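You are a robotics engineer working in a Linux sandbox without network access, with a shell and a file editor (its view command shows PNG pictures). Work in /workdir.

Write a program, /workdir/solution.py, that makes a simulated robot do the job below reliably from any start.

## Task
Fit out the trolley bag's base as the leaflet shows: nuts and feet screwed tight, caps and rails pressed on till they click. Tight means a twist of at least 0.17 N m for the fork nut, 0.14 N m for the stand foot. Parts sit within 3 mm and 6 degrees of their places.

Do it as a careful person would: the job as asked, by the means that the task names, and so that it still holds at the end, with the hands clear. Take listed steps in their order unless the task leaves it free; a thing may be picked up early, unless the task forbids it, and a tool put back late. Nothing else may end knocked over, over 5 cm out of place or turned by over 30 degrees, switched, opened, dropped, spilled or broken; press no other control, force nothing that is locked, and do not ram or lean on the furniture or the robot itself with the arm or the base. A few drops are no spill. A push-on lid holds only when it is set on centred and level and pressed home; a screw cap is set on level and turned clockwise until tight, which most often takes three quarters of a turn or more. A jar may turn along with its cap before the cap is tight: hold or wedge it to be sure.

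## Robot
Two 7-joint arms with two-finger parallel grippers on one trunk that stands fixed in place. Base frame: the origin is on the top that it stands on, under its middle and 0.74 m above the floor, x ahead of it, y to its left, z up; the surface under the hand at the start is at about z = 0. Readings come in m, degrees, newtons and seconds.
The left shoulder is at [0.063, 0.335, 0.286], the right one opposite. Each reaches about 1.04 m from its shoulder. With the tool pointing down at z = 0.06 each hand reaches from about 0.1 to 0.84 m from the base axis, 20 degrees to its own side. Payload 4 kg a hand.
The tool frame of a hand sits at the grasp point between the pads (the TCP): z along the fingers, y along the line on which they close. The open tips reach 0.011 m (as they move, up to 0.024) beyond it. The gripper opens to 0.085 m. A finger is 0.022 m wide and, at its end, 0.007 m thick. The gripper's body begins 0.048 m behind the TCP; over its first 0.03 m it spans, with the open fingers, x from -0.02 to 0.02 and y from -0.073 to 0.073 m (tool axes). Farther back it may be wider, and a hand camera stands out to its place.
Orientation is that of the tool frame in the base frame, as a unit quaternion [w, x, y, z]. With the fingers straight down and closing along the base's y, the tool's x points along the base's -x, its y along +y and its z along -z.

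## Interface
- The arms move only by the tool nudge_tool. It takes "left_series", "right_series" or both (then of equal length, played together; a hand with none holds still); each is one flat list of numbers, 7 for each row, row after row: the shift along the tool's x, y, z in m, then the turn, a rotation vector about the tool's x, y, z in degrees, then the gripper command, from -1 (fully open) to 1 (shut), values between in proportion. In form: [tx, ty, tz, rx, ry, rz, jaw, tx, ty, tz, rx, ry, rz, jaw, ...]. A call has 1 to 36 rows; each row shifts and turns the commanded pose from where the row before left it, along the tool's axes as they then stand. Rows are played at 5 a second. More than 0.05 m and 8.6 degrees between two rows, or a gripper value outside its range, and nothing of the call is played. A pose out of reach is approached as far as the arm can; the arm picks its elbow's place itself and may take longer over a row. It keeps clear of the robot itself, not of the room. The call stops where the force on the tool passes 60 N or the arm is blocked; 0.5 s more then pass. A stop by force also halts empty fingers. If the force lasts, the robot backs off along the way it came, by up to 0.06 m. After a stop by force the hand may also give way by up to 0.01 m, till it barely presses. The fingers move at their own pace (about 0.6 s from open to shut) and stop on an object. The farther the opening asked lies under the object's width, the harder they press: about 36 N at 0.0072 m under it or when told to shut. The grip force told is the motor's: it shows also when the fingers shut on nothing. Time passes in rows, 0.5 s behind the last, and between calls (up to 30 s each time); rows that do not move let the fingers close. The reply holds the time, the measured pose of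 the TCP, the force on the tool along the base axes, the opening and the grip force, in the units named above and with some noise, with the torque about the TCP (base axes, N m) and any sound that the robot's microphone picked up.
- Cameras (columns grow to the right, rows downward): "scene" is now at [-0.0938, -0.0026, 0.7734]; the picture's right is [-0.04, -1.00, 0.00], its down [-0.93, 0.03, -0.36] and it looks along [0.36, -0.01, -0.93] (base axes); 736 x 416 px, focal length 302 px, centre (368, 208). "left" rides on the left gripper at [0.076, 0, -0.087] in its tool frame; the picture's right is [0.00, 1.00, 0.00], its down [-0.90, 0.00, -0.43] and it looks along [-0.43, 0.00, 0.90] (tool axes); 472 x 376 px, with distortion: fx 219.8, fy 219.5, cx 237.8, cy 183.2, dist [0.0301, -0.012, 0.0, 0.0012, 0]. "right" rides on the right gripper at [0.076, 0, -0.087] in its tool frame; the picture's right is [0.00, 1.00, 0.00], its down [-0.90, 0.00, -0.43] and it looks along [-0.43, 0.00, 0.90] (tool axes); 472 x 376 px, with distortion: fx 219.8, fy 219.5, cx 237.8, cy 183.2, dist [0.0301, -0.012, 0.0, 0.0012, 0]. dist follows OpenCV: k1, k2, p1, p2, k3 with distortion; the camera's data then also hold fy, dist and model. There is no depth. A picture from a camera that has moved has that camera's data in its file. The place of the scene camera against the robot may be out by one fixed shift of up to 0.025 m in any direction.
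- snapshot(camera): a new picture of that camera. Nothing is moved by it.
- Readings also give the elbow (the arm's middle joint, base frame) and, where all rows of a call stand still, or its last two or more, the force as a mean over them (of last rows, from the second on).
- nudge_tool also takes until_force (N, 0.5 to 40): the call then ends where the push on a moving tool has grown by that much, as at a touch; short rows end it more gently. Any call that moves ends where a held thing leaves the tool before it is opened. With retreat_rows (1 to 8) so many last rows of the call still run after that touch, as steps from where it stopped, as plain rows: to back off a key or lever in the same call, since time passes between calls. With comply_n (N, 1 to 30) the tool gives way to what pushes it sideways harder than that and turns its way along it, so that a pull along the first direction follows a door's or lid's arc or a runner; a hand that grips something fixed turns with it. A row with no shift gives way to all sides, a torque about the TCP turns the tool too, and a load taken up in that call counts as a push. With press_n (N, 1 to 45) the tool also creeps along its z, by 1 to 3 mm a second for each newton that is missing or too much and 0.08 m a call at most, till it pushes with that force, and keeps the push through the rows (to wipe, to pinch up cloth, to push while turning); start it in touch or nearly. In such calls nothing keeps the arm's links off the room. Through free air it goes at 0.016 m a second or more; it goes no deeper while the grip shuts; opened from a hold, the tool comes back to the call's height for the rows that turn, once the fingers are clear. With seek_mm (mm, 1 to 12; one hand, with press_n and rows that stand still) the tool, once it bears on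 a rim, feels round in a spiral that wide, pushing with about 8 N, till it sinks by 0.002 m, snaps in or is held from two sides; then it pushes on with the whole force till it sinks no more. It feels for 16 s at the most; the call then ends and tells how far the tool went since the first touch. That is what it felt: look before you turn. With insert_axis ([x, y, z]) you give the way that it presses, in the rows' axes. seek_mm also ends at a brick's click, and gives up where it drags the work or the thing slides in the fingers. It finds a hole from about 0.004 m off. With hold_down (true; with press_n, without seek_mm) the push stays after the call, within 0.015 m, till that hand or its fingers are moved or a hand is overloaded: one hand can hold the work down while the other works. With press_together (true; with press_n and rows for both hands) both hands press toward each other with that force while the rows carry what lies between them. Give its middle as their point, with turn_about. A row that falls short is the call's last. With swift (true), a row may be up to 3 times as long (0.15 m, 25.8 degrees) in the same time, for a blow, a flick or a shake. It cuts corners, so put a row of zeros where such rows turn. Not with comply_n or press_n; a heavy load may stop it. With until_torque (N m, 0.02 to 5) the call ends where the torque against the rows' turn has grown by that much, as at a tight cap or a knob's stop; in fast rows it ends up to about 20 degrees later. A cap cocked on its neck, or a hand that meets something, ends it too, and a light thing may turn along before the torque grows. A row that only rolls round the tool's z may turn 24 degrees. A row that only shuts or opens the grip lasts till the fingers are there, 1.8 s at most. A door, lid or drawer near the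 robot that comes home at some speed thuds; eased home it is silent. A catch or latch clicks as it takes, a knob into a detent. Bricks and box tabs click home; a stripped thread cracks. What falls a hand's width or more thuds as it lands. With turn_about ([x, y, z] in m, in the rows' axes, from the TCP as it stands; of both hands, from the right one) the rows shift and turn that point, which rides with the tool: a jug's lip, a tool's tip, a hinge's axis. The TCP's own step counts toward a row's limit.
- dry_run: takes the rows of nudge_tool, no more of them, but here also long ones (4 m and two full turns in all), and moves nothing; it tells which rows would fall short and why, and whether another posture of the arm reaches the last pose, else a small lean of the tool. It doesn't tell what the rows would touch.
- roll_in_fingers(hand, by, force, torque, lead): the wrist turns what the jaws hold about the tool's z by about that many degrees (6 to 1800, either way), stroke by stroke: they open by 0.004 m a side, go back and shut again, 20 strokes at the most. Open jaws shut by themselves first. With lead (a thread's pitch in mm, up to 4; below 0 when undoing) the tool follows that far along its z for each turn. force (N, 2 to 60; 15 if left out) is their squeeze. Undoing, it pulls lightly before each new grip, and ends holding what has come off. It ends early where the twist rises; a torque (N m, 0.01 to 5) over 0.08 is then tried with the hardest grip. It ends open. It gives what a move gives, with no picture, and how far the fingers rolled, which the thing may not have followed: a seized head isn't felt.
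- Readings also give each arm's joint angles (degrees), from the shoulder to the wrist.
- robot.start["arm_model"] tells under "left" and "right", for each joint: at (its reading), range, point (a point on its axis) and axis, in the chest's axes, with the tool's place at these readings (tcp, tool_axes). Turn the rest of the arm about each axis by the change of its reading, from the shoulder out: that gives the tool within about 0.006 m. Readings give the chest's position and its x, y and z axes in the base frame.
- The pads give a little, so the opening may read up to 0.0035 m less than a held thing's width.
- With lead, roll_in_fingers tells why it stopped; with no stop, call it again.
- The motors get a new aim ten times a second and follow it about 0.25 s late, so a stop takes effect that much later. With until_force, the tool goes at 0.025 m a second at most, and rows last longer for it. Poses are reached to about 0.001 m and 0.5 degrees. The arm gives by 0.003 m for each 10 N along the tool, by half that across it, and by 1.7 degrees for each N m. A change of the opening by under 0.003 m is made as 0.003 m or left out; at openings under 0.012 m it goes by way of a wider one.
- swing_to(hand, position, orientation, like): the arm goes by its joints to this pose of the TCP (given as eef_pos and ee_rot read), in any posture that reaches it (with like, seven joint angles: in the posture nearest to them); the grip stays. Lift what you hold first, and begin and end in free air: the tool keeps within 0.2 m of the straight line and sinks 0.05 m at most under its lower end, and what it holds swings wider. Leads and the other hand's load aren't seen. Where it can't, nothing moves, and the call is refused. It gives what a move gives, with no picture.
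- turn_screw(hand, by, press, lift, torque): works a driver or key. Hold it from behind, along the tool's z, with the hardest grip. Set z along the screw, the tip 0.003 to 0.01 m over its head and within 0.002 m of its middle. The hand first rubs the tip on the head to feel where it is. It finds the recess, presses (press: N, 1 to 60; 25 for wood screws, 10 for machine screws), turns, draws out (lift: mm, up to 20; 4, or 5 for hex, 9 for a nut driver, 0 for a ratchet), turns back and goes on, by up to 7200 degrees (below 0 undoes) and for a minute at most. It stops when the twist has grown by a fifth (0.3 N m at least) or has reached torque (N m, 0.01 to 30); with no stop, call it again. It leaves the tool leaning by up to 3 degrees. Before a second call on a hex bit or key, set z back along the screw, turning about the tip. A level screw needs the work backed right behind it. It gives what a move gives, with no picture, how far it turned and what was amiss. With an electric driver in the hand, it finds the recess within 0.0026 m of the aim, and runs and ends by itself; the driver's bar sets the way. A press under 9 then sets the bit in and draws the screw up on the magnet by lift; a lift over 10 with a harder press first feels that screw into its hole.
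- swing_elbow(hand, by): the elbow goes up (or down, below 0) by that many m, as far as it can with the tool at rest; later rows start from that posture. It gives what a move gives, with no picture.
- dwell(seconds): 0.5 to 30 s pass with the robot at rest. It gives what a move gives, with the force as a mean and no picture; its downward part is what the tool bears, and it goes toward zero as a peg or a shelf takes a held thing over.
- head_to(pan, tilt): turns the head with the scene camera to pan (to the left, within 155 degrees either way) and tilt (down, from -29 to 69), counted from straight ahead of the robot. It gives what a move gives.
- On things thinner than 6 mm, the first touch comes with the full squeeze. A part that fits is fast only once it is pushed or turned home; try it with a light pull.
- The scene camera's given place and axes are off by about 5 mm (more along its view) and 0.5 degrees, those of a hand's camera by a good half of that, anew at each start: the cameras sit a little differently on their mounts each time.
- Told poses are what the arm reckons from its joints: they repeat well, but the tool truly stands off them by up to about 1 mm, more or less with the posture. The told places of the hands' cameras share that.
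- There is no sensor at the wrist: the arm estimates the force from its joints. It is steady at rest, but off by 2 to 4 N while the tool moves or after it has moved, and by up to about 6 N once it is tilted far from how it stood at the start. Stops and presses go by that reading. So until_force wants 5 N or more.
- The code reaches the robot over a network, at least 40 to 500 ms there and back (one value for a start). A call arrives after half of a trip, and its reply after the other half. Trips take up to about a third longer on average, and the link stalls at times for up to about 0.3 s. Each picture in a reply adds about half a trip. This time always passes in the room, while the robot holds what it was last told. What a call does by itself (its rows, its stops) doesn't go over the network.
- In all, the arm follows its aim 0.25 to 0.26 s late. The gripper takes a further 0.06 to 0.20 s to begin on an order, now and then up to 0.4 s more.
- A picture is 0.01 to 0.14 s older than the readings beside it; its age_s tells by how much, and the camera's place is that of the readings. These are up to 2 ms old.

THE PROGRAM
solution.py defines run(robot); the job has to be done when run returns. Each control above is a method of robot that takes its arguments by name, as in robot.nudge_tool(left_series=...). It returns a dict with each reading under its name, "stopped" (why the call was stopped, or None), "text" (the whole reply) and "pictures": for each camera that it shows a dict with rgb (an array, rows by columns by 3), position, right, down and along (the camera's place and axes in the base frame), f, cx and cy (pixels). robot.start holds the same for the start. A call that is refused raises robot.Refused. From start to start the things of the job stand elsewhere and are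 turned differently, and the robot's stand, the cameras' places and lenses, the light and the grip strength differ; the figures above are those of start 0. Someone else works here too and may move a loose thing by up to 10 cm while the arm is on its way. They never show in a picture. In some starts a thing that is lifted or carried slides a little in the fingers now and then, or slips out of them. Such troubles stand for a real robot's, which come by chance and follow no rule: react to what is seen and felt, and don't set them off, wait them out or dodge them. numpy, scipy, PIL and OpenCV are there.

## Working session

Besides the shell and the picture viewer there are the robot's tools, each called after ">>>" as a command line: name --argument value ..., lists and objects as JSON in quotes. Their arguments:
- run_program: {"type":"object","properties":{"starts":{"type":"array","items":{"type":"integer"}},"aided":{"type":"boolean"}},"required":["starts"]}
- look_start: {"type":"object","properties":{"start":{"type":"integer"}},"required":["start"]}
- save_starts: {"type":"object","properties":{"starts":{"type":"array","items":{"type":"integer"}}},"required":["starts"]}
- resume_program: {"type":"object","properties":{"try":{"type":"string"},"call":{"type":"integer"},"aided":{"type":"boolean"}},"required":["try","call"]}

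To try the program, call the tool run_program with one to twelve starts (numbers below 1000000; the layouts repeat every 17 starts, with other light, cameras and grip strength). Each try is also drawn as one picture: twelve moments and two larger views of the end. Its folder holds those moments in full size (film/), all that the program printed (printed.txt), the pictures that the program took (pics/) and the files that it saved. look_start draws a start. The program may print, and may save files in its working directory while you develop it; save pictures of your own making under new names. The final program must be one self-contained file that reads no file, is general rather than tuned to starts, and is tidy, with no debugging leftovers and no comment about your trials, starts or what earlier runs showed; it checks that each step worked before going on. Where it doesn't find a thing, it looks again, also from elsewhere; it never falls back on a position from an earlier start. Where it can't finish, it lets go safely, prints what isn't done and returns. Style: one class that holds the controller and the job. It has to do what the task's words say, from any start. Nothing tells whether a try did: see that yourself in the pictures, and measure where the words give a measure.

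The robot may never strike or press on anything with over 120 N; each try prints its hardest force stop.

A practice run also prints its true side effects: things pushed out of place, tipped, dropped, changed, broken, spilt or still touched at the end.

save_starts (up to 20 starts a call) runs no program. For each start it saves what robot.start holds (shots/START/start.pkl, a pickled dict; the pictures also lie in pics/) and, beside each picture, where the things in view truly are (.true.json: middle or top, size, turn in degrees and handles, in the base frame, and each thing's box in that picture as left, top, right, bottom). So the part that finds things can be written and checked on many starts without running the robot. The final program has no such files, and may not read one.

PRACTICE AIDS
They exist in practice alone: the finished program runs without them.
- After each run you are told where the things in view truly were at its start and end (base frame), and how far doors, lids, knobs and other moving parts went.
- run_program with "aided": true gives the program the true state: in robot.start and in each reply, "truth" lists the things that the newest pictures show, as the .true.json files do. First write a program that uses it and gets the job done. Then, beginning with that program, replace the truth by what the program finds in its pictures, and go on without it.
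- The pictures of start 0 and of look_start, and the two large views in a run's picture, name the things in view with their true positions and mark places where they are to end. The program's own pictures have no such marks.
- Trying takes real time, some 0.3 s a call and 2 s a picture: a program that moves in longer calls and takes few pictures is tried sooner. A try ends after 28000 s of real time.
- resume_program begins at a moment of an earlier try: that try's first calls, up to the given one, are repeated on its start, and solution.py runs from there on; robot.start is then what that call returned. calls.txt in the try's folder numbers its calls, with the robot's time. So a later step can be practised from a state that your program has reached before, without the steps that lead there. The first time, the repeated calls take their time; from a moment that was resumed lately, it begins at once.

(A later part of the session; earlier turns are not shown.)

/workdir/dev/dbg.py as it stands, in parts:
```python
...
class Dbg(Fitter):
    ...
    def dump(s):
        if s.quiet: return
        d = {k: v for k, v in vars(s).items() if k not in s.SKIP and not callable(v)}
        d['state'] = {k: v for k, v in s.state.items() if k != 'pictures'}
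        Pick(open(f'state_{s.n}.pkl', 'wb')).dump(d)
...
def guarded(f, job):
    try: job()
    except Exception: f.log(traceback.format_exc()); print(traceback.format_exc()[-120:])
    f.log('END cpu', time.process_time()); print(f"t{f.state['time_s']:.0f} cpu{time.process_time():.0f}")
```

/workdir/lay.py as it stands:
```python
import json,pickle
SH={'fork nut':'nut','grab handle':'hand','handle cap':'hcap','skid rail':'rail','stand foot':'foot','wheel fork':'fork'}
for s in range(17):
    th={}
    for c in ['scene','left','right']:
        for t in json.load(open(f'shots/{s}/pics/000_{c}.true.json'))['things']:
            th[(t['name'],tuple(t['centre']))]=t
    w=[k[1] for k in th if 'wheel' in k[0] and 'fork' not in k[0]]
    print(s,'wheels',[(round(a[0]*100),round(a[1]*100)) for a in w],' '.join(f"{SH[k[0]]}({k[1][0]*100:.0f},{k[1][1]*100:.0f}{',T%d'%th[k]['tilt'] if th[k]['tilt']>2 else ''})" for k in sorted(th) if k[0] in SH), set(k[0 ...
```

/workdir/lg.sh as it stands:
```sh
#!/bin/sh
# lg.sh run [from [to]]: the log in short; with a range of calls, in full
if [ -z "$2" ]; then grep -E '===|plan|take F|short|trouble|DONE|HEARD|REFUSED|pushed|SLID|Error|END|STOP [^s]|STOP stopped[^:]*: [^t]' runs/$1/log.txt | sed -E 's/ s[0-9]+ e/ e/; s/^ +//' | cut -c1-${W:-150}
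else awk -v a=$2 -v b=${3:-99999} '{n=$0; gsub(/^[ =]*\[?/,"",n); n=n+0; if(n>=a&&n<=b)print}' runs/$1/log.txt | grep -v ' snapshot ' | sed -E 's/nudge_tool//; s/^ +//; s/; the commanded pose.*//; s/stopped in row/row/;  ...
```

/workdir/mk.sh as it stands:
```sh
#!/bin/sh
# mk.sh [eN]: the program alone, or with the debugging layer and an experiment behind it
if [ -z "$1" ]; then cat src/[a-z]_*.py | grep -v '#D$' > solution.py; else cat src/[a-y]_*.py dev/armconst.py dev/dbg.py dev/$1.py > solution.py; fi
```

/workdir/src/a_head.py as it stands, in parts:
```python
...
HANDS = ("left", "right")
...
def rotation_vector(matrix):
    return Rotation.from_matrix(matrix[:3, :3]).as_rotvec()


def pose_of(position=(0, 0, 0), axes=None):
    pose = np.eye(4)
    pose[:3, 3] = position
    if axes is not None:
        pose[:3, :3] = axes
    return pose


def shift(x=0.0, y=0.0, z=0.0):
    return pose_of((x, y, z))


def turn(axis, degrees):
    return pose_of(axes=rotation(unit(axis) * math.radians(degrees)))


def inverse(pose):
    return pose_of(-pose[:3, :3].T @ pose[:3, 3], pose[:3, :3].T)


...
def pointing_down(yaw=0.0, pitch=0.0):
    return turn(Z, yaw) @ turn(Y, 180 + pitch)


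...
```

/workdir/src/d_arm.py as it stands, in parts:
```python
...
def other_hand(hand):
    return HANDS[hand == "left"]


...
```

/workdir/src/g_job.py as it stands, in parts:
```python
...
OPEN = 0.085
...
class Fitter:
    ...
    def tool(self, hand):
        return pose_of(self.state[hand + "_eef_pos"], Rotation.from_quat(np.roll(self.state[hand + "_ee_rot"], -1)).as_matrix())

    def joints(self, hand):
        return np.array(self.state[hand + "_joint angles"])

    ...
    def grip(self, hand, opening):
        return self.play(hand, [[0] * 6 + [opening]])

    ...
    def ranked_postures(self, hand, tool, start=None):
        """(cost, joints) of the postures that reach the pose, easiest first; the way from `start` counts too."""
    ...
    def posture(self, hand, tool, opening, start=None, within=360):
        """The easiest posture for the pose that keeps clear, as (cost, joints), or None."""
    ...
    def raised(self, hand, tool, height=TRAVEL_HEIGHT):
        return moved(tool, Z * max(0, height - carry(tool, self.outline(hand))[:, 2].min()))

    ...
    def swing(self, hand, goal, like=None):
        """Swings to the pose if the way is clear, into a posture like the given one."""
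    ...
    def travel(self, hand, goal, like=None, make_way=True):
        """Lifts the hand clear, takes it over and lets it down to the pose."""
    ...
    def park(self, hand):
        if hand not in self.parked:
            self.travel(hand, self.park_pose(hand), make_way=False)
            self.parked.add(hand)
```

```bash
cd /workdir && python3 lay.py; cat dev/v1.py | head -40
```

```text
0 wheels [(46, 8), (46, -24)] nut(6,9) hand(44,-30) hcap(19,10) hcap(23,-36) rail(35,31,T9) rail(39,21) foot(6,22) foot(24,-29) fork(34,-50) fork(46,28) 
1 wheels [(46, 8), (46, -24)] nut(13,21) nut(22,-42) hand(38,-43) hcap(28,15) rail(36,19) rail(37,31,T14) foot(7,-21) foot(24,9) fork(44,16) fork(47,-44) 
2 wheels [(46, 8), (46, -24)] nut(6,9) nut(22,-42) hand(37,-46,T8) hcap(12,18) rail(40,29) rail(40,23) foot(23,-32) foot(30,36,T93) fork(44,16) fork(47,-35) 
3 wheels [(46, 38), (46, 6)] nut(13,-14) nut(24,47) hand(37,-1) hcap(19,-5) rail(42,60) rail(52,60,T90) foot(18,4) fork(34,-24) fork(46,48) {'trolley pan'}
4 wheels [(40, 34), (40, 0)] nut(1,-12) nut(1,40) hand(32,-23,T11) hcap(6,-14) hcap(20,41) rail(38,55) rail(44,54) foot(21,-9) fork(36,44) fork(44,-13) 
5 wheels [(46, 18), (46, -14)] nut(10,-25) nut(17,40,T44) hand(29,-39,T7) hcap(29,20) rail(38,35) rail(51,39,T10) foot(12,-11) foot(14,23) fork(47,-31) fork(49,30) 
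6 wheels [(46, 18), (46, -14)] nut(16,-29,T90) nut(28,39) hand(44,-33) hcap(20,29) rail(44,32) rail(48,38) foot(8,18) foot(12,-10) fork(44,26) fork(45,-23) 
7 wheels [(46, 18), (46, -14)] nut(19,-43) nut(22,36) hand(43,-24) hcap(18,32) rail(31,40,T11) rail(39,40) foot(5,20) foot(11,-12) fork(32,-44) fork(44,26) 
8 wheels [(46, 28), (46, -4)] nut(13,-21) nut(15,30) hand(38,-27,T7) hcap(23,51,T90) rail(40,49) rail(44,42) foot(13,37,T93) foot(25,-8) fork(44,36) fork(46,-12) 
9 wheels [(46, 18), (46, -14)] nut(12,-25) nut(24,21) hand(41,-38,T8) hcap(13,19) rail(39,38) rail(40,31) foot(12,-14) foot(18,22) fork(44,26) fork(44,-23) 
10 wheels [(46, 18), (46, -14)] nut(20,-34) nut(29,39) hand(47,-38,T7) hcap(16,28,T86) rail(35,41,T10) rail(42,32) foot(19,36) foot(26,-24) fork(31,24) fork(44,-22) 
11 wheels [(40, 24), (40, -10)] nut(16,-38) nut(20,44) hand(44,-24) hcap(22,23) rail(44,45) rail(45,37) foot(-0,42) foot(2,-13) fork(32,-32,T15) fork(33,47,T8) 
12 wheels [(40, 24), (40, -10)] nut(2,41) nut(10,-20) hand(38,-22) hcap(16,-29) rail(39,36) rail(46,45,T11) foot(15,-14) foot(21,44) fork(33,-34,T18) fork(39,30) 
13 wheels [(46, 8), (46, -24)] nut(22,-41) nut(24,15) hand(41,-34) hcap(22,28) rail(34,32,T90) rail(44,22) foot(8,8) foot(27,-29) fork(40,16) fork(41,-48,T8) 
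14 wheels [(46, 38), (46, 6)] nut(12,-10) nut(26,57) hand(39,-12) hcap(19,-14) rail(44,60) rail(44,52) foot(24,45) foot(27,1) fork(44,46) fork(48,-4) 
15 wheels [(40, 24), (40, -10)] nut(8,24) nut(13,-20) hand(40,-28) hcap(1,-22) rail(30,45,T11) rail(40,40) foot(18,30) foot(22,-18) fork(35,-21) fork(39,30) 
16 wheels [(40, 24), (40, -10)] nut(11,-26,T90) hand(39,-33,T6) hcap(6,-26) hcap(11,25,T86) rail(31,34) rail(39,42) foot(14,-12) foot(20,33) fork(33,-17) fork(45,34) 
exec(open('/workdir/dev/vis.py').read())
import time
cv2.setNumThreads(1)
STARTS=[2,3,4,5,6,8,10,11,12,13,15,16]
NAME={k.name:k for k in KINDS}; NAME['trolley wheel']=WHEEL
cal=pickle.load(open('/workdir/v/cal.pkl','rb'))
class Off(Fitter):
    def log(s,*a): pass
    def call(s,control,**a):
        p=s.next; s.state.update(p['readings']); return {'pictures':{a['camera']:p}}
def offline(st):
    f=Off(Bag(start=pickle.load(open(f'/workdir/shots/{st}/start.pkl','rb')))); f.st=st
    f.pan=levelled((cal[st,'left'][0]+cal[st,'right'][0])/2)
    for h in HANDS: f.mounts[h]=cal[st,h][1]
    return f
def has(s,n): return os.path.exists(f'/workdir/runs/014_start{s}/snap_{n}.pkl')
def hand_of(p): return min(HANDS,key=lambda h:np.linalg.norm(np.array(p['readings'][h+'_eef_pos'])-p['position']))
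def getview(f,n):
    p=f.next=pickle.load(open(f'/workdir/runs/014_start{f.st}/snap_{n}.pkl','rb'))
    v=f.look('scene' if n=='scene' else hand_of(p)); v.rgb=p['rgb']
    if n=='scene':
        v.matter=redness(v); fx=(f.pan,stiffness([.01]*6)); c=stiffness([15,15,15,.5,.5,.5])
        refine(PAN,f.pan,[v],(16,8,4,2),fx,camera=c); v.matter=None
        refine(make_shape(PAN.pieces+BOARD.pieces,spacing=5),f.pan,[v],(4,2,2),fx,camera=c); read_colours(v,f.pan)
    return v
def mview(v):
    a=(255*(v.rgb/255)**.7); a[v.blind>0]=a[v.blind>0]*.5+(0,0,90); m=(v.matter*(v.blind==0))[...,None]*.6
    return (a*(1-m)+m*(255,0,255)).astype(np.uint8)
def parts_of(s):
    out=[]
    for l in open(f'/workdir/runs/014_start{s}/printed.txt'):
        if l.startswith('part '):
            a,r=l[5:].split('['); k,name=a.strip().split(' ',1); c,r=r.split(']'); out.append((int(k),name,np.array(eval(c)),int(r.split()[0]),r.split()[1]))
    return out
def truth_of(s): return [t for t in pickle.load(open(f'/workdir/runs/014_start{s}/truth.pkl','rb')) if t['name'] in NAME]
def crop(v,c,r=0.045,size=170,f=None):
    q=project(v,c)[0]; h=r*v.focal[0]/np.linalg.norm(v.pose[:3,3]-c)
    M=np.array([[size/2/h,0,size/2-q[0]*size/2/h],[0,size/2/h,size/2-q[1]*size/2/h]])
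    return cv2.warpAffine((255*(v.image/255)**.7).astype(np.uint8) if f is None else f,M,(size,size),flags=cv2.INTER_CUBIC),M
def mid(p): return carry(p.pose,p.kind.shape.middle)
```

```bash
cd /workdir && grep -l dry_run dev/*.py runs/*/calls.txt; grep -h -i -A3 "dry" runs/*/printed.txt | cut -c1-500 | head -30; cat dev/armconst.py; ./lg.sh 016_start16 67 163 | cut -c1-140
```

```text
ARM0={'arm_model': {'left': {'at': [28.46, 41.58, -15.16, 50.87, 10.01, 88.57, 139.86], 'range': [[-175.0, 175.0], [-126.0, 126.0], [-175.0, 175.0], [2.0, 145.0], [-175.0, 175.0], [-117.0, 117.0], [-175.0, 175.0]], 'point': [[0.06, 0.33, -0.1283], [0.0626, 0.3347, 0.0], [0.1884, 0.2738, 0.1574], [0.3071, 0.2024, 0.3159], [0.4623, 0.0632, 0.3118], [0.5431, -0.0052, 0.3091], [0.543, -0.0054, 0.1417]], 'axis': [[0.0, 0.0, -1.0], [0.4766, 0.8791, 0.0], [0.5835, -0.3163, 0.748], [0.632, 0.7553, -0.1736], [0.7639, -0.6449, -0.0249], [0.6451, 0.7641, 0.0001], [0.0001, 0.0001, -1.0]], 'slides': [False, False, False, False, False, False, False], 'tcp': [0.543, -0.0053, -0.0004], 'tool_axes': [[-1.0, 0.0005, -0.0001], [0.0005, 1.0, 0.0001], [0.0001, 0.0001, -1.0]]}, 'right': {'at': [53.19, 22.59, 93.38, 97.97, -22.7, 83.99, -137.02], 'range': [[-175.0, 175.0], [-126.0, 126.0], [-175.0, 175.0], [2.0, 145.0], [-175.0, 175.0], [-117.0, 117.0], [-175.0, 175.0]], 'point': [[0.06, -0.33, -0.1283], [0.0643, -0.3332, 0.0], [0.1178, -0.2723, 0.1943], [0.1701, -0.2031, 0.3861], [0.3255, -0.34, 0.3616], [0.4027, -0.4117, 0.3504], [0.4027, -0.4114, 0.183]], 'axis': [[0.0, 0.0, 1.0], [-0.8007, 0.5991, 0.0], [-0.2302, -0.3076, -0.9233], [0.5994, 0.7026, -0.3835], [-0.7274, 0.6781, 0.1055], [0.6819, 0.7315, 0.0002], [0.0005, -0.0007, 1.0]], 'slides': [False, False, False, False, False, False, False], 'tcp': [0.4026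, -0.4113, 0.0409], 'tool_axes': [[-1.0, 0.0002, 0.0005], [0.0002, 1.0, 0.0007], [-0.0005, 0.0007, -1.0]]}}, 'chest position': [0.0003, -0.0, 0.2857]}
[67]   pan share 0.8485 359.3676
[67]   pan [239.9  70.7  37. ] [-0.01  0.01  0.08]
[67]   standoff [0.73 0.73 0.71 0.3  0.28 0.26 0.25 0.21] 450.6465
[67] confirm -0.0001 True
[67] DONE wheel fork R true-est [-0.1 -0.7  0.5] yaw-90.0 tilt0
=== [67] t166 cpu17 fork nut L try 1
[67] plan left fork nut[173 458  17]z0.63 s703 e0.65 g1.7 cost8.8 lean51 w25 open41 rest None
68 t168   l[301.5 -23.1 147.1] l1 y180 w50.0 F[ 1 -2 -2]
69 t168   l[301.3 -23.  146.6] l1 y180 w50.0 F[ 0 -2 -2]
70 t174 swing_to  l[203.7 564.2 148.8] l51 y8 w50.0 F[ 3  2 -2] dq113 off2
[71]   - axle pin[270 359  26]z0.01 s1031 e0.71 g1.4
72 t177   l[162.  514.9 149.3] l51 y8 w50.0 F[ 2  3 -2]
73 t178   l[162.3 515.1  63. ] l51 y8 w50.0 F[2 2 1]
[74]   - fork nut[170 468  17]z0.62 s955 e0.89 g1.7
[74]   + fork nut[170 463  14]z0.74 s1354 e0.49 g0.8 true-est [ 2.3 -4.2 -2.4] yaw24.0 tilt53
[74] take False
=== [74] t178 cpu20 fork nut L try 2
[74] plan left fork nut[170 463  14]z0.74 s1354 e0.49 g0.8 cost6.3 lean42 w25 open41 rest None
75 t182   l[161.7 515.4 148.5] l51 y8 w50.0 F[ 2  1 -2]
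76 t183   l[161.9 515.3 148.2] l51 y8 w50.0 F[ 2  1 -2]
77 t185 swing_to  l[202.9 564.6 148.6] l42 y-52 w50.0 F[ 0 -2 -1] dq28 off1
[78]   + axle pin[270 358  26]z0.00 s454 e0.79 g1.4 true-est [ 0.3 -0.2  1.1] yaw-180.0 tilt90
79 t187   l[207.1 499.6 148.8] l42 y-52 w50.0 F[ 4  0 -1]
80 t188   l[206.7 499.9  71.6] l42 y-52 w50.0 F[ 1 -1 -1]
[81]   - axle cap[217 384  27]z0.01 s340 e0.76 g1.5
[81]   + axle cap[216 381  26]z0.02 s1054 e0.74 g1.0 true-est [ 0.8 -0.9  0.2] yaw180.0 tilt90
[81] take False
=== [81] t188 cpu22 fork nut L try 3
[81] plan left fork nut[172 460  11]z0.74 s930 e0.59 g0.8 cost6.4 lean42 w25 open41 rest None
82 t192   l[207.  499.9 148.8] l42 y-52 w50.0 F[ 2 -1 -3]
83 t193   l[207.  499.9 148.4] l42 y-52 w50.0 F[ 2 -1 -2]
84 t195 swing_to  l[213.2 549.3 149.1] l42 y-1 w50.0 F[1 0 0] dq25 off1
[85]   - axle pin[270 358  26]z-0.00 s544 e0.69 g1.4
86 t197   l[166.  512.5 148.9] l42 y-1 w50.0 F[4 2 0]
87 t199   l[166.7 512.3  68.4] l42 y-1 w50.0 F[ 3  1 -1]
89 t202   l[177.  514.4  68.1] l43 y-14 w40.9 F[3 0 0]
90 t205  {'until_force': 6} l[171.9 477.2  27.8] l43 y-14 w40.9 F[3 2 0]
91 t206   l[171.9 477.1  28.3] l43 y-14 w25.9 F[2 2 2]
92 t208   l[171.3 477.3 153.6] l43 y-14 w25.5 F[ 3  2 -3] H[-1.7  1.5  1.5]t49
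[92] take True
93 t213 swing_to  l[232.8 227.  155.4] l0 y-75 w25.5 F[-1  1  2] dq90 off9 H[-1.9  0.4  1.3]t11
[94]   held share [0.54 0.57 0.23 0.35] 107.4637
[94]   held [-0.1 -0.5  0. ] [-0.07 -0.45  0.  ] true-est [-1.6 -1.4 -1.3] yaw-33.0 tilt11
[94]   pan share 0.7757 741.3041
[94]   pan [239.8  70.4  36.6] [-0.08  0.16 -0.13]
95 t215   l[246.3 177.8 155.3] l0 y-75 w25.5 F[-1  2  0] H[-1.9  1.4  1.2]t10
96 t216   l[245.9 178.   94. ] l0 y-75 w25.5 F[-2  0  2] H[-1.2  0.7  1.9]t10
[97]   held share [0.52 0.53 0.22 0.3 ] 116.2152
[97]   held [-0.6  0.2 -0.1] [-0.05 -0.48  0.  ] true-est [-0.4 -0.7 -2. ] yaw-33.0 tilt10
[97]   pan share 0.7583 1386.3866
[97]   pan [239.8  70.3  36.8] [-0.06  0.25 -0.07]
[97] aim [0.25 0.18 0.07] None
98 t218   l[246.2 178.2  92.5] l0 y-75 w25.5 F[0 0 4] H[-1.6  0.8  1.4]t10
99 t219  {'until_force': 6} l[246.5 178.   91. ] l0 y-75 w24.8 F[ 0 -1  0] H[-1.6 -0.4 -0.1]t3 STOP row 3: touch
[99] short 0.0173
100 t220   l[246.3 178.1  91.7] l0 y-75 w24.8 F[0 1 0] H[-1.4 -0.3 -0.4]t3
[101]   held share [0.74 0.79 0.26 0.32] 113.3910
[101]   held [-0.9  0.3 -0.5] [-0.02 -2.73 -0.01] true-est [-0.6  0.4 -0.1] yaw-34.0 tilt3
[101]   pan share 0.7663 1379.3928
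[101]   pan [239.9  70.2  36.8] [-0.06  0.27 -0.06]
[101] aim [0.25 0.18 0.07] None
102 t221   l[246.  178.7  91. ] l3 y-75 w24.8 F[ 0 -2  0] H[-1.2  0.6 -0.1]t2
103 t223  {'until_force': 6} l[246.3 178.7  80.3] l3 y-75 w24.8 F[-2 -1  3] H[-1.5  0.6  0.2]t0 STOP row 6: touch
[103] short 0.0070
104 t288 roll_in_fingers {'by': 1080, 'force': 15, 'torque': 0.25, 'lead': 1.0} l[244.5 177.7  79.5] l2 y-15 w37.4 F[ 0  0 -1] // fingers ro
105 t358 roll_in_fingers {'by': 1080, 'force': 15, 'torque': 0.25, 'lead': 1.0} l[244.9 177.6  78.6] l2 y-16 w35.7 F[ 0 -1  0] // fingers ro
106 t395 roll_in_fingers {'by': 1080, 'force': 15, 'torque': 0.25, 'lead': 1.0} l[245.3 177.8  79. ] l2 y145 w35.7 F[ 1 -1  0] STOP the twis
107 t396   l[245.3 177.8  79. ] l2 y145 w41.6 F[ 2 -1  0]
108 t397   l[244.  178.  134.7] l2 y145 w41.6 F[0 1 1]
[109]   pan share 0.7943 665.1159
[109]   pan [240.2  70.4  36.8] [-0.07 -0.03 -0.07]
[109]   standoff [0.73 0.75 0.75 0.3  0.37 0.37 0.39 0.39] 83.2611
[109] confirm 0.0003 True
[109] DONE fork nut L true-est [-0.3 -0.4  0. ] yaw-57.0 tilt0
=== [109] t397 cpu26 fork nut R try 1
[109] plan left fork nut[ 108 -265   12]z-0.00 s628 e0.64 g1.6 cost19.7 lean30 w25 open33 rest [-0. -0. -1.]
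110 t400   l[243.1 178.1 148.9] l2 y145 w41.6 F[ 0  0 -1]
111 t401   l[243.2 178.2 148.8] l2 y145 w50.4 F[ 0  0 -1]
112 t406 swing_to  l[ 110.1 -154.8  159.2] l30 y88 w50.4 F[2 1 0] dq90 off0
114 t408   l[ 106.9 -225.9  158.7] l30 y88 w50.4 F[1 2 1]
115 t410   l[ 107.4 -225.1   80.2] l30 y88 w50.4 F[2 1 1]
[116]   - stand foot[ 139 -123   40]z1.00 s2559 e0.77 g1.4
[116]   - fork nut[ 107 -263   13]z-0.00 s306 e0.57 g1.6
[116]   - handle cap[  62 -256    7]z1.00 s371 e0.70 g1.6
[116]   + stand foot[ 139 -123   40]z1.00 s2545 e0.76 g1.0 true-est [ 0.7 -0.5  0.3] yaw-169.0 tilt0
[116]   + fork nut[ 110 -263   12]z-0.00 s642 e0.46 g0.8 true-est [-2.1 -0.9 -0.4] yaw89.0 tilt90
[116]   + handle cap[  62 -256    7]z1.00 s1239 e0.70 g0.8 true-est [ 51.6 501.6   0.7] yaw79.0 tilt86
117 t412   l[ 101.3 -224.8   81. ] l30 y101 w33.6 F[2 3 0]
118 t415  {'until_force': 6} l[ 106.5 -251.8   31.9] l30 y101 w33.6 F[0 2 0]
119 t416   l[ 105.9 -252.9   36.6] l31 y101 w19.9 F[0 3 4]
120 t418   l[ 106.1 -253.1   36.8] l31 y101 w32.9 F[0 1 1]
121 t420   l[ 100.7 -224.7   81.2] l30 y101 w32.9 F[ 3  0 -1]
[121] take False
=== [121] t420 cpu29 fork nut R try 2
[121] plan left fork nut[ 110 -263   12]z-0.00 s642 e0.46 ginf cost17.6 lean30 w25 open33 rest [-0. -0. -1.]
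122 t423   l[ 100.9 -224.3  157.3] l30 y101 w32.9 F[ 2  1 -2]
123 t424   l[ 100.7 -224.5  156.9] l30 y101 w50.0 F[ 1  1 -1]
124 t428 swing_to  l[ 103.1 -240.   159.1] l30 y101 w50.0 F[2 0 0] dq71 off4
[125]   - fork nut[ 110 -263   12]z-0.00 s642 e0.46 ginf
[125]   + fork nut[ 108 -288   13]z0.03 s307 e0.52 g1.1 true-est [ 3.6 -0.2 -0.5] yaw-79.0 tilt90
[125] take False
=== [125] t428 cpu31 fork nut R try 3
[125] plan left fork nut[ 108 -288   13]z0.03 s307 e0.52 g1.1 cost13.9 lean38 w25 open33 rest [-0. -0. -1.]
126 t432   l[ 103.  -240.   159.2] l30 y101 w50.0 F[2 0 0]
127 t433   l[ 102.9 -240.2  209.9] l30 y101 w50.0 F[2 0 0]
128 t437 swing_to  l[ 162.8 -191.   206. ] l38 y107 w50.0 F[ 2 -2 -2] dq72 off5
129 t438   l[ 163.4 -190.8  155.4] l38 y107 w50.0 F[2 1 1]
131 t440   l[ 148.9 -257.1  154.8] l38 y107 w50.0 F[ 0 -3  0]
132 t442   l[ 149.7 -257.7   74.4] l38 y107 w50.0 F[ 1 -2 -1]
134 t444   l[ 151.7 -260.    74.4] l38 y103 w32.9 F[ 0 -1 -1]
135 t446  {'until_force': 6} l[ 122.9 -278.6   31.3] l38 y103 w32.9 F[ 0 -1 -1]
136 t448   l[ 123.2 -278.8   32.2] l38 y103 w24.1 F[ 2 -3  0]
137 t448   l[ 122.9 -278.6   34.8] l38 y102 w24.1 F[ 2 -3 -3] H[-3.9 -0.  -0.5]t90
[137] take True
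138 t449   l[ 123.  -278.9   35.1] l38 y103 w24.1 F[ 2 -3 -3] H[-3.5  0.1 -1.1]t90
139 t451   l[ 123.  -278.9   35.1] l38 y103 w24.1 F[ 2 -3 -3] H[-3.5  0.1 -1.1]t90
140 t452   l[ 123.  -278.9   35.1] l38 y103 w24.1 F[ 2 -3 -3] H[-3.5  0.1 -1.1]t90
141 t452   l[ 123.  -278.9   35.1] l38 y103 w24.1 F[ 2 -3 -3] H[-3.5  0.1 -1.1]t90
[141] trouble the left hand finds no clear way
142 t453   l[ 123.  -278.9   35.1] l38 y103 w24.1 F[ 2 -3 -3] H[-3.5  0.1 -1.1]t90
143 t455   l[ 123.  -278.9   35.1] l38 y103 w23.4 F[ 2 -3 -3] H[-3.5  0.1 -1.1]t90
144 t456   l[ 123.  -278.9   35.1] l38 y103 w23.4 F[ 2 -3 -3] H[-3.5  0.1 -1.1]t90
145 t456   l[ 123.  -278.9   35.1] l38 y103 w23.4 F[ 2 -3 -3] H[-3.5  0.1 -1.1]t90
=== [145] t456 cpu34 fork nut R try 4
147 t458   r[ 270.4 -579.9  330.5] l0 y150 w85.1 F[0 1 1]
148 t459   l[ 123.  -278.9   35.1] l38 y103 w23.4 F[ 2 -3 -3] H[-3.5  0.1 -1.1]t90
149 t460   l[ 123.  -278.9   35.1] l38 y103 w23.4 F[ 2 -3 -3] H[-3.5  0.1 -1.1]t90
150 t461   l[ 123.  -278.9   35.1] l38 y103 w23.4 F[ 2 -3 -3] H[-3.5  0.1 -1.1]t90
152 t463   l[ 123.  -278.9   35.1] l38 y103 w23.4 F[ 2 -3 -3] H[-3.5  0.1 -1.1]t90
153 t464   l[ 122.8 -278.9   35.8] l38 y102 w84.7 F[ 3  1 -2] H[-6.4 -2.9  2.6]t90
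154 t465 swing_to  r[ 270.4 -579.9  330.5] l0 y150 w85.1 F[0 1 1] dq0 off8
155 t467   l[ 123.7 -279.   157.3] l38 y103 w84.7 F[ 2 -1 -3] H[-72.9  29.7  98.8]t90
156 t468   l[ 123.5 -279.5  207.1] l38 y103 w84.7 F[ 1 -2 -2] H[-100.7   43.4  137.8]t90
157 t469   l[ 123.4 -279.6  217.2] l38 y103 w84.7 F[ 2 -1  0] H[-106.7   46.1  145.5]t90
158 t476 swing_to  l[420.2 300.5 319.8] l0 y-90 w84.7 F[ 1 -1  0] dq130 off2 H[-174.2  123.7  243.9]t0
159 t482 swing_to  l[419.9 300.2 320.1] l0 y180 w84.7 F[1 0 1] dq89 off2 H[120.6 173.9 243.8]t0
160 t492 swing_to  l[420.  300.2 320.2] l0 y0 w84.7 F[-2 -1  2] dq179 off3 H[-123.3 -175.1  243.4]t0
161 t496 swing_to  l[349.8  49.7 320.3] l0 y-90 w84.7 F[1 1 1] dq50 off2 H[-107.3 -127.6  243.6]t0
162 t501 swing_to  l[349.8  49.8 319.6] l0 y-180 w84.7 F[-1  1  2] dq90 off2 H[-130.8  103.4  242.9]t0
163 t511 swing_to  l[350.   50.1 319.8] l0 y-0 w84.7 F[ 0 -1  1] dq179 off1 H[ 126.  -103.6  243.8]t0
```

```bash
cd /workdir && cat > dev/e11.py <<'E'
def run(robot):
    f = Dbg(robot)
    def job():
        for h in HANDS: f.park(h)
        def dry(h, poses):
            rows, at = [], f.tool(h)
            for p in poses:
                c = inverse(at) @ p; rows += [*c[:3, 3], *np.degrees(rotation_vector(c)), 0.2]; at = p
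            t = time.time()
            try: r = robot.dry_run(**{h + '_series': [float(x) for x in rows]})
            except robot.Refused as e: print('REF', e); return
            print({k: v for k, v in r.items() if k not in ('pictures',) and not k.startswith(('left', 'right', 'chest', 'head', 'truth'))}, round(time.time() - t, 2))
        f.swing('right', shift(0.3, 0.1, 0.25) @ pointing_down(0))
        dry('right', [shift(0.3 - 0.01 * k, 0.335, 0.25) @ pointing_down(0) for k in range(25)])
        dry('right', [shift(0.3 - 0.01 * k, 0.335, 0.03) @ pointing_down(0) for k in range(25)])
        dry('right', [shift(0.3, 0.1, 0.25) @ pointing_down(170)])
        dry('right', [shift(0.3, 0.0, 0.25) @ pointing_down(0), shift(0.1, 0.0, 0.25) @ pointing_down(0)])
        dry('left', [shift(0.13, 0.4, 0.03) @ pointing_down(0)])
        dry('left', [shift(0.18, 0.45, 0.03) @ pointing_down(-60)])
    guarded(f, job)
E
./mk.sh e11
```

```text
(no output)
```

>>> run_program --starts '[0]' --aided true

```text
start 0: the program ran to its end; ended at 28 s after 9 calls; force stops 0; side effects: none; picture: runs/017_start0/film.png
truly, at the start (base frame, m): grab handle middle [0.442, -0.302, 0.026], turned 163.0 degrees; wheel fork middle [0.461, 0.282, 0.033], turned 100.0 degrees; trolley wheel middle [0.455, 0.085, 0.037], turned -29.0 degrees; axle pin middle [0.32, 0.208, 0.027], turned -180.0 degrees; wheel fork middle [0.341, -0.495, 0.024], turned -87.0 degrees; trolley wheel middle [0.455, -0.245, 0.037], turned -29.0 degrees; axle pin middle [0.321, -0.367, 0.027], turned 0.0 degrees; fork nut middle [0.061, 0.093, 0.008], turned 124.0 degrees; axle cap middle [0.267, 0.23, 0.026], turned 180.0 degrees; skid rail middle [0.392, 0.21, 0.018],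 turned 79.0 degrees; stand foot middle [0.06, 0.215, 0.031], turned -76.0 degrees; handle cap middle [0.187, 0.1, 0.016], turned 127.0 degrees; axle cap middle [0.267, -0.39, 0.026], turned 0.0 degrees; skid rail middle [0.349, 0.311, 0.016], turned -23.0 degrees; stand foot middle [0.235, -0.288, 0.04], turned -95.0 degrees; handle cap middle [0.227, -0.356, 0.016], turned -14.0 degrees
truly, at the end (base frame, m): grab handle middle [0.442, -0.302, 0.026], turned 163.0 degrees; wheel fork middle [0.461, 0.282, 0.033], turned 100.0 degrees; trolley wheel middle [0.455, 0.085, 0.037], turned -29.0 degrees; axle pin middle [0.32, 0.208, 0.027], turned -180.0 degrees; trolley wheel middle [0.455, -0.245, 0.037], turned -29.0 degrees; axle pin middle [0.321, -0.367, 0.027], turned 0.0 degrees; fork nut middle [0.061, 0.093, 0.008], turned 124.0 degrees; axle cap middle [0.267, 0.23, 0.026], turned 180.0 degrees; skid rail middle [0.392, 0.21, 0.018], turned 79.0 degrees; stand foot middle [0.06, 0.215, 0.031], turned -76.0 degrees; handle cap middle [0.187, 0.1, 0.016], turned 127.0 degrees; axle cap middle [0.267, -0.39, 0.026], turned 0.0 degrees; skid rail middle [0.349, 0.311, 0.016], turned -23.0 degrees; stand foot middle [0.235, -0.288, 0.04], turned -95.0 degrees; handle cap middle [0.227, -0.356, 0.016], turned -14.0 degrees; trolley pan middle [0.29, -0.08, 0.034], turned -90.0 degrees
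{'stopped': None, 'text': 'right hand would fall short: row 1, 2, 3, 4, 5, 6, 7, 12, 13, 14, 15, 16, 17, 18, 19, 20, 21, 22, 23, 24, 25 (row 1: joint 4 at its end (1 is at the shoulder); short by 0.026 m and 0.0 degrees; no clear posture reaches the last pose from here)'} 0.82
{'stopped': None, 'text': "right hand would fall short: row 10, 11, 12, 13, 14, 15, 16, 17, 18, 19, 20, 21, 22, 23, 24, 25 (row 10: the arm would meet the robot's body; short by 0.006 m and 0.0 degrees; no clear posture reaches the last pose from here)"} 0.55
{'stopped': None, 'text': 'right hand would fall short: row 1 (row 1: joint 6, 7 at its end (1 is at the shoulder); short by 0.001 m and 59.0 degrees; another posture of the arm reaches the last pose)'} 0.35
{'stopped': None, 'text': 'every row is in reach', 'every row is in reach': ''} 0.14
{'stopped': None, 'text': 'left hand would fall short: row 1 (row 1: joint 4 at its end (1 is at the shoulder); short by 0.135 m and 22.0 degrees; no clear posture reaches the last pose from here; it does with the tool turned by [-30.0, 0.0, 0.0] degrees about the base axes)'} 0.27
{'stopped': None, 'text': 'left hand would fall short: row 1 (row 1: joint 4 at its end (1 is at the shoulder); short by 0.082 m and 0.0 degrees; no clear posture reaches the last pose from here; it does with the tool turned by [-8.0, 13.0, 0.0] degrees about the base axes)'} 0.27
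t27 cpu2
```

```bash
cd /workdir && cat > dev/e11.py <<'E'
def run(robot):
    f = Dbg(robot); out = []
    rng = np.random.default_rng(int(abs(robot.start['left_eef_pos'][0]) * 1e6 + robot.start['pictures']['scene']['position'][0] * 1e6) % 100000)
    def job():
        for h in HANDS: f.park(h)
        for hand in HANDS:
            o = other_hand(hand); n = 0
            for _ in range(400):
                if n >= 14: break
                what = rng.choice(['other', 'other', 'own', 'mast'])
                c = {'other': f.arms[o].shoulder, 'own': f.arms[hand].shoulder, 'mast': np.zeros(3)}[what] * (1, 1, 0)
                az = rng.uniform(-140, 140); d = turn(Z, az)[:3, 0]
                def poses(lean, ldir, yaw, z):
                    R = turn(Z, az + ldir) @ turn(Y, lean) @ pointing_down(yaw)
                    return [pose_of(c + d * r + Z * z) @ R for r in np.arange(0.24, 0.035, -0.006)]
                P = poses(rng.choice([0, rng.uniform(0, 60), rng.uniform(0, 80)]), rng.uniform(-110, 110), rng.uniform(0, 360), rng.choice([0.025, 0.025, 0.12, 0.2]))
                op = rng.choice([0.035, 0.05, 0.085])
                reach = f.posture(hand, P[0], op, f.joints(hand))
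                if not reach or not f.ranked_postures(hand, P[12]): continue
                top = f.raised(hand, P[0], 0.15)
                if not f.posture(hand, top, op, reach[1], 60): continue
                try: f.grip(hand, op); f.travel(hand, top, reach[1])
                except Stuck: continue
                n += 1
                for k in range(4):
                    Q = P if k == 0 else [pose_of(c + d * r + Z * z) @ pose_of(axes=P[0][:3, :3]) @ spin for z, spin in [(rng.choice([0.025, 0.1, 0.16, 0.22]), turn(Z, rng.uniform(-50, 50)))] for r in np.arange(0.24, 0.035, -0.006)]
                    rows, at = [], f.tool(hand)
                    for p in Q:
                        ch = inverse(at) @ p; rows += [*ch[:3, 3], *np.degrees(rotation_vector(ch)), 1 - 2 * op / OPEN]; at = p
                    r = robot.dry_run(**{hand + '_series': [float(x) for x in rows]})
                    out.append(dict(hand=hand, what=what, poses=Q, op=op, text=r['text'], q=f.joints(hand), qo=f.joints(o)))
            f.park(hand)
    guarded(f, job); pickle.dump((out, robot.start['arm_model'], robot.start['chest position']), open('dry.pkl', 'wb'))
E
./mk.sh e11
```

```text
(no output)
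```

>>> run_program --starts '[0,1,2,3,5,6]' --aided true

```text
start 0: the program ran to its end; ended at 305 s after 183 calls; force stops 0; side effects: none; picture: runs/018_start0/film.png
truly, at the start (base frame, m): grab handle middle [0.442, -0.302, 0.026], turned 163.0 degrees; wheel fork middle [0.461, 0.282, 0.033], turned 100.0 degrees; trolley wheel middle [0.455, 0.085, 0.037], turned -29.0 degrees; axle pin middle [0.32, 0.208, 0.027], turned -180.0 degrees; wheel fork middle [0.341, -0.495, 0.024], turned -87.0 degrees; trolley wheel middle [0.455, -0.245, 0.037], turned -29.0 degrees; axle pin middle [0.321, -0.367, 0.027], turned 0.0 degrees; fork nut middle [0.061, 0.093, 0.008], turned 124.0 degrees; axle cap middle [0.267, 0.23, 0.026], turned 180.0 degrees; skid rail middle [0.392, 0.21, 0.018], turned 79.0 degrees; stand foot middle [0.06, 0.215, 0.031], turned -76.0 degrees; handle cap middle [0.187, 0.1, 0.016], turned 127.0 degrees; axle cap middle [0.267, -0.39, 0.026], turned 0.0 degrees; skid rail middle [0.349, 0.311, 0.016], turned -23.0 degrees; stand foot middle [0.235, -0.288, 0.04], turned -95.0 degrees; handle cap middle [0.227, -0.356, 0.016], turned -14.0 degrees
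truly, at the end (base frame, m): grab handle middle [0.442, -0.302, 0.026], turned 163.0 degrees; wheel fork middle [0.461, 0.282, 0.033], turned 100.0 degrees; trolley wheel middle [0.455, 0.085, 0.037], turned -29.0 degrees; axle pin middle [0.32, 0.208, 0.027], turned -180.0 degrees; wheel fork middle [0.341, -0.495, 0.024], turned -87.0 degrees; trolley wheel middle [0.455, -0.245, 0.037], turned -29.0 degrees; axle pin middle [0.321, -0.367, 0.027], turned 0.0 degrees; fork nut middle [0.061, 0.093, 0.008], turned 124.0 degrees; axle cap middle [0.267, 0.23, 0.026], turned 180.0 degrees; skid rail middle [0.392, 0.21, 0.018], turned 79.0 degrees; stand foot middle [0.06, 0.215, 0.031], turned -76.0 degrees; handle cap middle [0.187, 0.1, 0.016], turned 127.0 degrees; fork nut middle [0.175, -0.522, 0.008], turned -86.0 degrees; axle cap middle [0.267, -0.39, 0.026], turned 0.0 degrees; skid rail middle [0.349, 0.311, 0.016], turned -23.0 degrees; stand foot middle [0.235, -0.288, 0.04], turned -95.0 degrees
t305 cpu5

start 1: the program ran to its end; ended at 511 s after 214 calls; force stops 0; side effects: none; picture: runs/018_start1/film.png
truly, at the start (base frame, m): grab handle middle [0.385, -0.428, 0.026], turned -84.0 degrees; wheel fork middle [0.437, 0.155, 0.033], turned -90.0 degrees; trolley wheel middle [0.455, 0.085, 0.037], turned 8.0 degrees; axle pin middle [0.32, 0.208, 0.027], turned -180.0 degrees; wheel fork middle [0.471, -0.445, 0.033], turned 89.0 degrees; trolley wheel middle [0.455, -0.245, 0.037], turned 7.0 degrees; axle pin middle [0.321, -0.367, 0.027], turned 0.0 degrees; fork nut middle [0.127, 0.207, 0.008], turned 142.0 degrees; axle cap middle [0.267, 0.23, 0.026], turned 180.0 degrees; skid rail middle [0.374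, 0.308, 0.016], turned 123.0 degrees; stand foot middle [0.241, 0.093, 0.04], turned 6.0 degrees; handle cap middle [0.279, 0.147, 0.016], turned 79.0 degrees; fork nut middle [0.224, -0.417, 0.017], turned -34.0 degrees; axle cap middle [0.267, -0.39, 0.026], turned 0.0 degrees; skid rail middle [0.361, 0.194, 0.018], turned 175.0 degrees; stand foot middle [0.071, -0.208, 0.031], turned -136.0 degrees
truly, at the end (base frame, m): grab handle middle [0.385, -0.428, 0.026], turned -84.0 degrees; wheel fork middle [0.437, 0.155, 0.033], turned -90.0 degrees; trolley wheel middle [0.455, 0.085, 0.037], turned 8.0 degrees; axle pin middle [0.32, 0.208, 0.027], turned -180.0 degrees; wheel fork middle [0.471, -0.445, 0.033], turned 89.0 degrees; trolley wheel middle [0.455, -0.245, 0.037], turned 7.0 degrees; axle pin middle [0.321, -0.367, 0.027], turned 0.0 degrees; fork nut middle [0.127, 0.207, 0.008], turned 142.0 degrees; axle cap middle [0.267, 0.23, 0.026], turned 180.0 degrees; skid rail middle [0.374, 0.308, 0.016], turned 123.0 degrees; stand foot middle [0.241, 0.093, 0.04], turned 6.0 degrees; handle cap middle [0.279, 0.147, 0.016], turned 79.0 degrees; fork nut middle [0.224, -0.417, 0.017], turned -34.0 degrees; axle cap middle [0.267, -0.39, 0.026], turned 0.0 degrees; skid rail middle [0.361, 0.194, 0.018], turned 175.0 degrees; stand foot middle [0.071, -0.208, 0.031], turned -136.0 degrees
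t511 cpu8

start 2: the program ran to its end; ended at 344 s after 194 calls; force stops 0; side effects: none; picture: runs/018_start2/film.png
truly, at the start (base frame, m): grab handle middle [0.368, -0.463, 0.026], turned 99.0 degrees; wheel fork middle [0.437, 0.155, 0.033], turned -90.0 degrees; trolley wheel middle [0.455, 0.085, 0.037], turned 18.0 degrees; axle pin middle [0.32, 0.208, 0.027], turned -180.0 degrees; wheel fork middle [0.467, -0.35, 0.033], turned 93.0 degrees; trolley wheel middle [0.455, -0.245, 0.037], turned 18.0 degrees; axle pin middle [0.321, -0.367, 0.027], turned 0.0 degrees; fork nut middle [0.057, 0.094, 0.008], turned -14.0 degrees; axle cap middle [0.267, 0.23, 0.026], turned 180.0 degrees; skid rail middle [0.395, 0.289, 0.018], turned -98.0 degrees; stand foot middle [0.295, 0.364, 0.016], turned 171.0 degrees; handle cap middle [0.119, 0.184, 0.007], turned 82.0 degrees; fork nut middle [0.217, -0.417, 0.017], turned 113.0 degrees; axle cap middle [0.267, -0.39, 0.026], turned 0.0 degrees; skid rail middle [0.398, 0.227, 0.018], turned 97.0 degrees; stand foot middle [0.233, -0.321, 0.04], turned 66.0 degrees
truly, at the end (base frame, m): grab handle middle [0.368, -0.463, 0.026], turned 99.0 degrees; wheel fork middle [0.437, 0.155, 0.033], turned -90.0 degrees; trolley wheel middle [0.455, 0.085, 0.037], turned 18.0 degrees; axle pin middle [0.32, 0.208, 0.027], turned -180.0 degrees; wheel fork middle [0.467, -0.35, 0.033], turned 93.0 degrees; trolley wheel middle [0.455, -0.245, 0.037], turned 18.0 degrees; axle pin middle [0.321, -0.367, 0.027], turned 0.0 degrees; fork nut middle [0.057, 0.094, 0.008], turned -14.0 degrees; axle cap middle [0.267, 0.23, 0.026], turned 180.0 degrees; skid rail middle [0.395, 0.289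, 0.018], turned -98.0 degrees; stand foot middle [0.295, 0.364, 0.016], turned 171.0 degrees; handle cap middle [0.119, 0.184, 0.007], turned 82.0 degrees; fork nut middle [0.217, -0.417, 0.017], turned 113.0 degrees; axle cap middle [0.267, -0.39, 0.026], turned 0.0 degrees; skid rail middle [0.398, 0.227, 0.018], turned 97.0 degrees; stand foot middle [0.233, -0.321, 0.04], turned 66.0 degrees
t344 cpu5

start 3: the program ran to its end; ended at 349 s after 190 calls; force stops 0; side effects: none; picture: runs/018_start3/film.png
truly, at the start (base frame, m): grab handle middle [0.367, -0.009, 0.026], turned -94.0 degrees; wheel fork middle [0.464, 0.484, 0.033], turned -24.0 degrees; trolley wheel middle [0.455, 0.385, 0.037], turned -17.0 degrees; axle pin middle [0.32, 0.508, 0.027], turned -180.0 degrees; wheel fork middle [0.345, -0.241, 0.024], turned 100.0 degrees; trolley wheel middle [0.455, 0.055, 0.037], turned -17.0 degrees; axle pin middle [0.32, -0.068, 0.027], turned 0.0 degrees; fork nut middle [0.244, 0.469, 0.017], turned -54.0 degrees; axle cap middle [0.267, 0.53, 0.026], turned 180.0 degrees; skid rail middle [0.415, 0.599, 0.018], turned 144.0 degrees; fork nut middle [0.131, -0.143, 0.008], turned 21.0 degrees; axle cap middle [0.267, -0.09, 0.026], turned 0.0 degrees; skid rail middle [0.522, 0.605, 0.009], turned -162.0 degrees; stand foot middle [0.184, 0.037, 0.04], turned 47.0 degrees; handle cap middle [0.192, -0.049, 0.016], turned -36.0 degrees; trolley pan middle [0.29, 0.22, 0.034], turned -90.0 degrees
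truly, at the end (base frame, m): grab handle middle [0.367, -0.009, 0.026], turned -94.0 degrees; wheel fork middle [0.464, 0.484, 0.033], turned -24.0 degrees; trolley wheel middle [0.455, 0.385, 0.037], turned -17.0 degrees; axle pin middle [0.32, 0.508, 0.027], turned -180.0 degrees; wheel fork middle [0.345, -0.241, 0.024], turned 100.0 degrees; trolley wheel middle [0.455, 0.055, 0.037], turned -17.0 degrees; axle pin middle [0.32, -0.068, 0.027], turned 0.0 degrees; fork nut middle [0.244, 0.469, 0.017], turned -54.0 degrees; axle cap middle [0.267, 0.53, 0.026], turned 180.0 degrees; skid rail middle [0.415, 0.599, 0.018], turned 144.0 degrees; fork nut middle [0.131, -0.143, 0.008], turned 21.0 degrees; axle cap middle [0.267, -0.09, 0.026], turned 0.0 degrees; skid rail middle [0.522, 0.605, 0.009], turned -162.0 degrees; stand foot middle [0.184, 0.037, 0.04], turned 47.0 degrees; handle cap middle [0.192, -0.049, 0.016], turned -36.0 degrees; lining middle [0.129, -0.506, 0.015], its own corners [[0.091, -0.536, 0.001], [0.041, -0.469, 0.001], [0.091, -0.467, 0.028], [0.211, -0.581, 0.001]], 31% lying open
t349 cpu5

start 5: the program ran to its end; ended at 392 s after 197 calls; force stops 0; side effects: none; picture: runs/018_start5/film.png
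truly, at the start (base frame, m): grab handle middle [0.287, -0.386, 0.023], turned -41.0 degrees; wheel fork middle [0.492, 0.301, 0.033], turned -23.0 degrees; trolley wheel middle [0.455, 0.185, 0.037], turned -86.0 degrees; axle pin middle [0.32, 0.308, 0.027], turned -180.0 degrees; wheel fork middle [0.469, -0.306, 0.033], turned -28.0 degrees; trolley wheel middle [0.455, -0.145, 0.037], turned -86.0 degrees; axle pin middle [0.32, -0.268, 0.027], turned 0.0 degrees; fork nut middle [0.166, 0.402, 0.012], turned 104.0 degrees; axle cap middle [0.267, 0.33, 0.026], turned 180.0 degrees; skid rail middle [0.512, 0.389, 0.016], turned 108.0 degrees; stand foot middle [0.137, 0.233, 0.031], turned 18.0 degrees; handle cap middle [0.292, 0.203, 0.016], turned 89.0 degrees; fork nut middle [0.102, -0.25, 0.008], turned -90.0 degrees; axle cap middle [0.267, -0.29, 0.026], turned 0.0 degrees; skid rail middle [0.375, 0.35, 0.018], turned -158.0 degrees; stand foot middle [0.123, -0.106, 0.031], turned -24.0 degrees
truly, at the end (base frame, m): grab handle middle [0.287, -0.386, 0.023], turned -41.0 degrees; wheel fork middle [0.492, 0.301, 0.033], turned -23.0 degrees; trolley wheel middle [0.455, 0.185, 0.037], turned -86.0 degrees; axle pin middle [0.32, 0.308, 0.027], turned -180.0 degrees; wheel fork middle [0.469, -0.306, 0.033], turned -28.0 degrees; trolley wheel middle [0.455, -0.145, 0.037], turned -86.0 degrees; axle pin middle [0.32, -0.268, 0.027], turned 0.0 degrees; fork nut middle [0.166, 0.402, 0.012], turned 104.0 degrees; axle cap middle [0.267, 0.33, 0.026], turned 180.0 degrees; skid rail middle [0.512, 0.389, 0.016], turned 108.0 degrees; stand foot middle [0.137, 0.233, 0.031], turned 18.0 degrees; handle cap middle [0.292, 0.203, 0.016], turned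 89.0 degrees; fork nut middle [0.102, -0.25, 0.008], turned -90.0 degrees; axle cap middle [0.267, -0.29, 0.026], turned 0.0 degrees; skid rail middle [0.375, 0.35, 0.018], turned -158.0 degrees; stand foot middle [0.123, -0.106, 0.031], turned -24.0 degrees
t392 cpu6

start 6: the program ran to its end; ended at 518 s after 331 calls; force stops 0; side effects: none; picture: runs/018_start6/film.png
truly, at the start (base frame, m): grab handle middle [0.437, -0.332, 0.026], turned 171.0 degrees; wheel fork middle [0.438, 0.261, 0.033], turned -74.0 degrees; trolley wheel middle [0.455, 0.185, 0.037], turned -126.0 degrees; axle pin middle [0.32, 0.308, 0.027], turned -180.0 degrees; wheel fork middle [0.45, -0.228, 0.033], turned -141.0 degrees; trolley wheel middle [0.455, -0.145, 0.037], turned -126.0 degrees; axle pin middle [0.321, -0.267, 0.027], turned 0.0 degrees; fork nut middle [0.283, 0.391, 0.017], turned -105.0 degrees; axle cap middle [0.267, 0.33, 0.026], turned 180.0 degrees; skid rail middle [0.481, 0.381, 0.018], turned -52.0 degrees; stand foot middle [0.075, 0.185, 0.031], turned -85.0 degrees; handle cap middle [0.204, 0.292, 0.016], turned 2.0 degrees; fork nut middle [0.16, -0.289, 0.012], turned 87.0 degrees; axle cap middle [0.267, -0.29, 0.026], turned 0.0 degrees; skid rail middle [0.44, 0.315, 0.018], turned -90.0 degrees; stand foot middle [0.124, -0.1, 0.031], turned -172.0 degrees
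truly, at the end (base frame, m): grab handle middle [0.437, -0.332, 0.026], turned 171.0 degrees; wheel fork middle [0.438, 0.261, 0.033], turned -74.0 degrees; trolley wheel middle [0.455, 0.185, 0.037], turned -126.0 degrees; axle pin middle [0.32, 0.308, 0.027], turned -180.0 degrees; wheel fork middle [0.45, -0.228, 0.033], turned -141.0 degrees; trolley wheel middle [0.455, -0.145, 0.037], turned -126.0 degrees; axle pin middle [0.321, -0.267, 0.027], turned 0.0 degrees; fork nut middle [0.283, 0.391, 0.017], turned -105.0 degrees; axle cap middle [0.267, 0.33, 0.026], turned 180.0 degrees; skid rail middle [0.481, 0.381, 0.018], turned -52.0 degrees; stand foot middle [0.075, 0.185, 0.031], turned -85.0 degrees; handle cap middle [0.204, 0.292, 0.016], turned 2.0 degrees; fork nut middle [0.16, -0.289, 0.012], turned 87.0 degrees; axle cap middle [0.267, -0.29, 0.026], turned 0.0 degrees; skid rail middle [0.44, 0.315, 0.018], turned -90.0 degrees; stand foot middle [0.124, -0.1, 0.031], turned -172.0 degrees
0, in travel
    raise Stuck(f"the {hand} hand finds no clear way")
<run_path>.Stuck: the right hand finds no clear way

t518 cpu11
```

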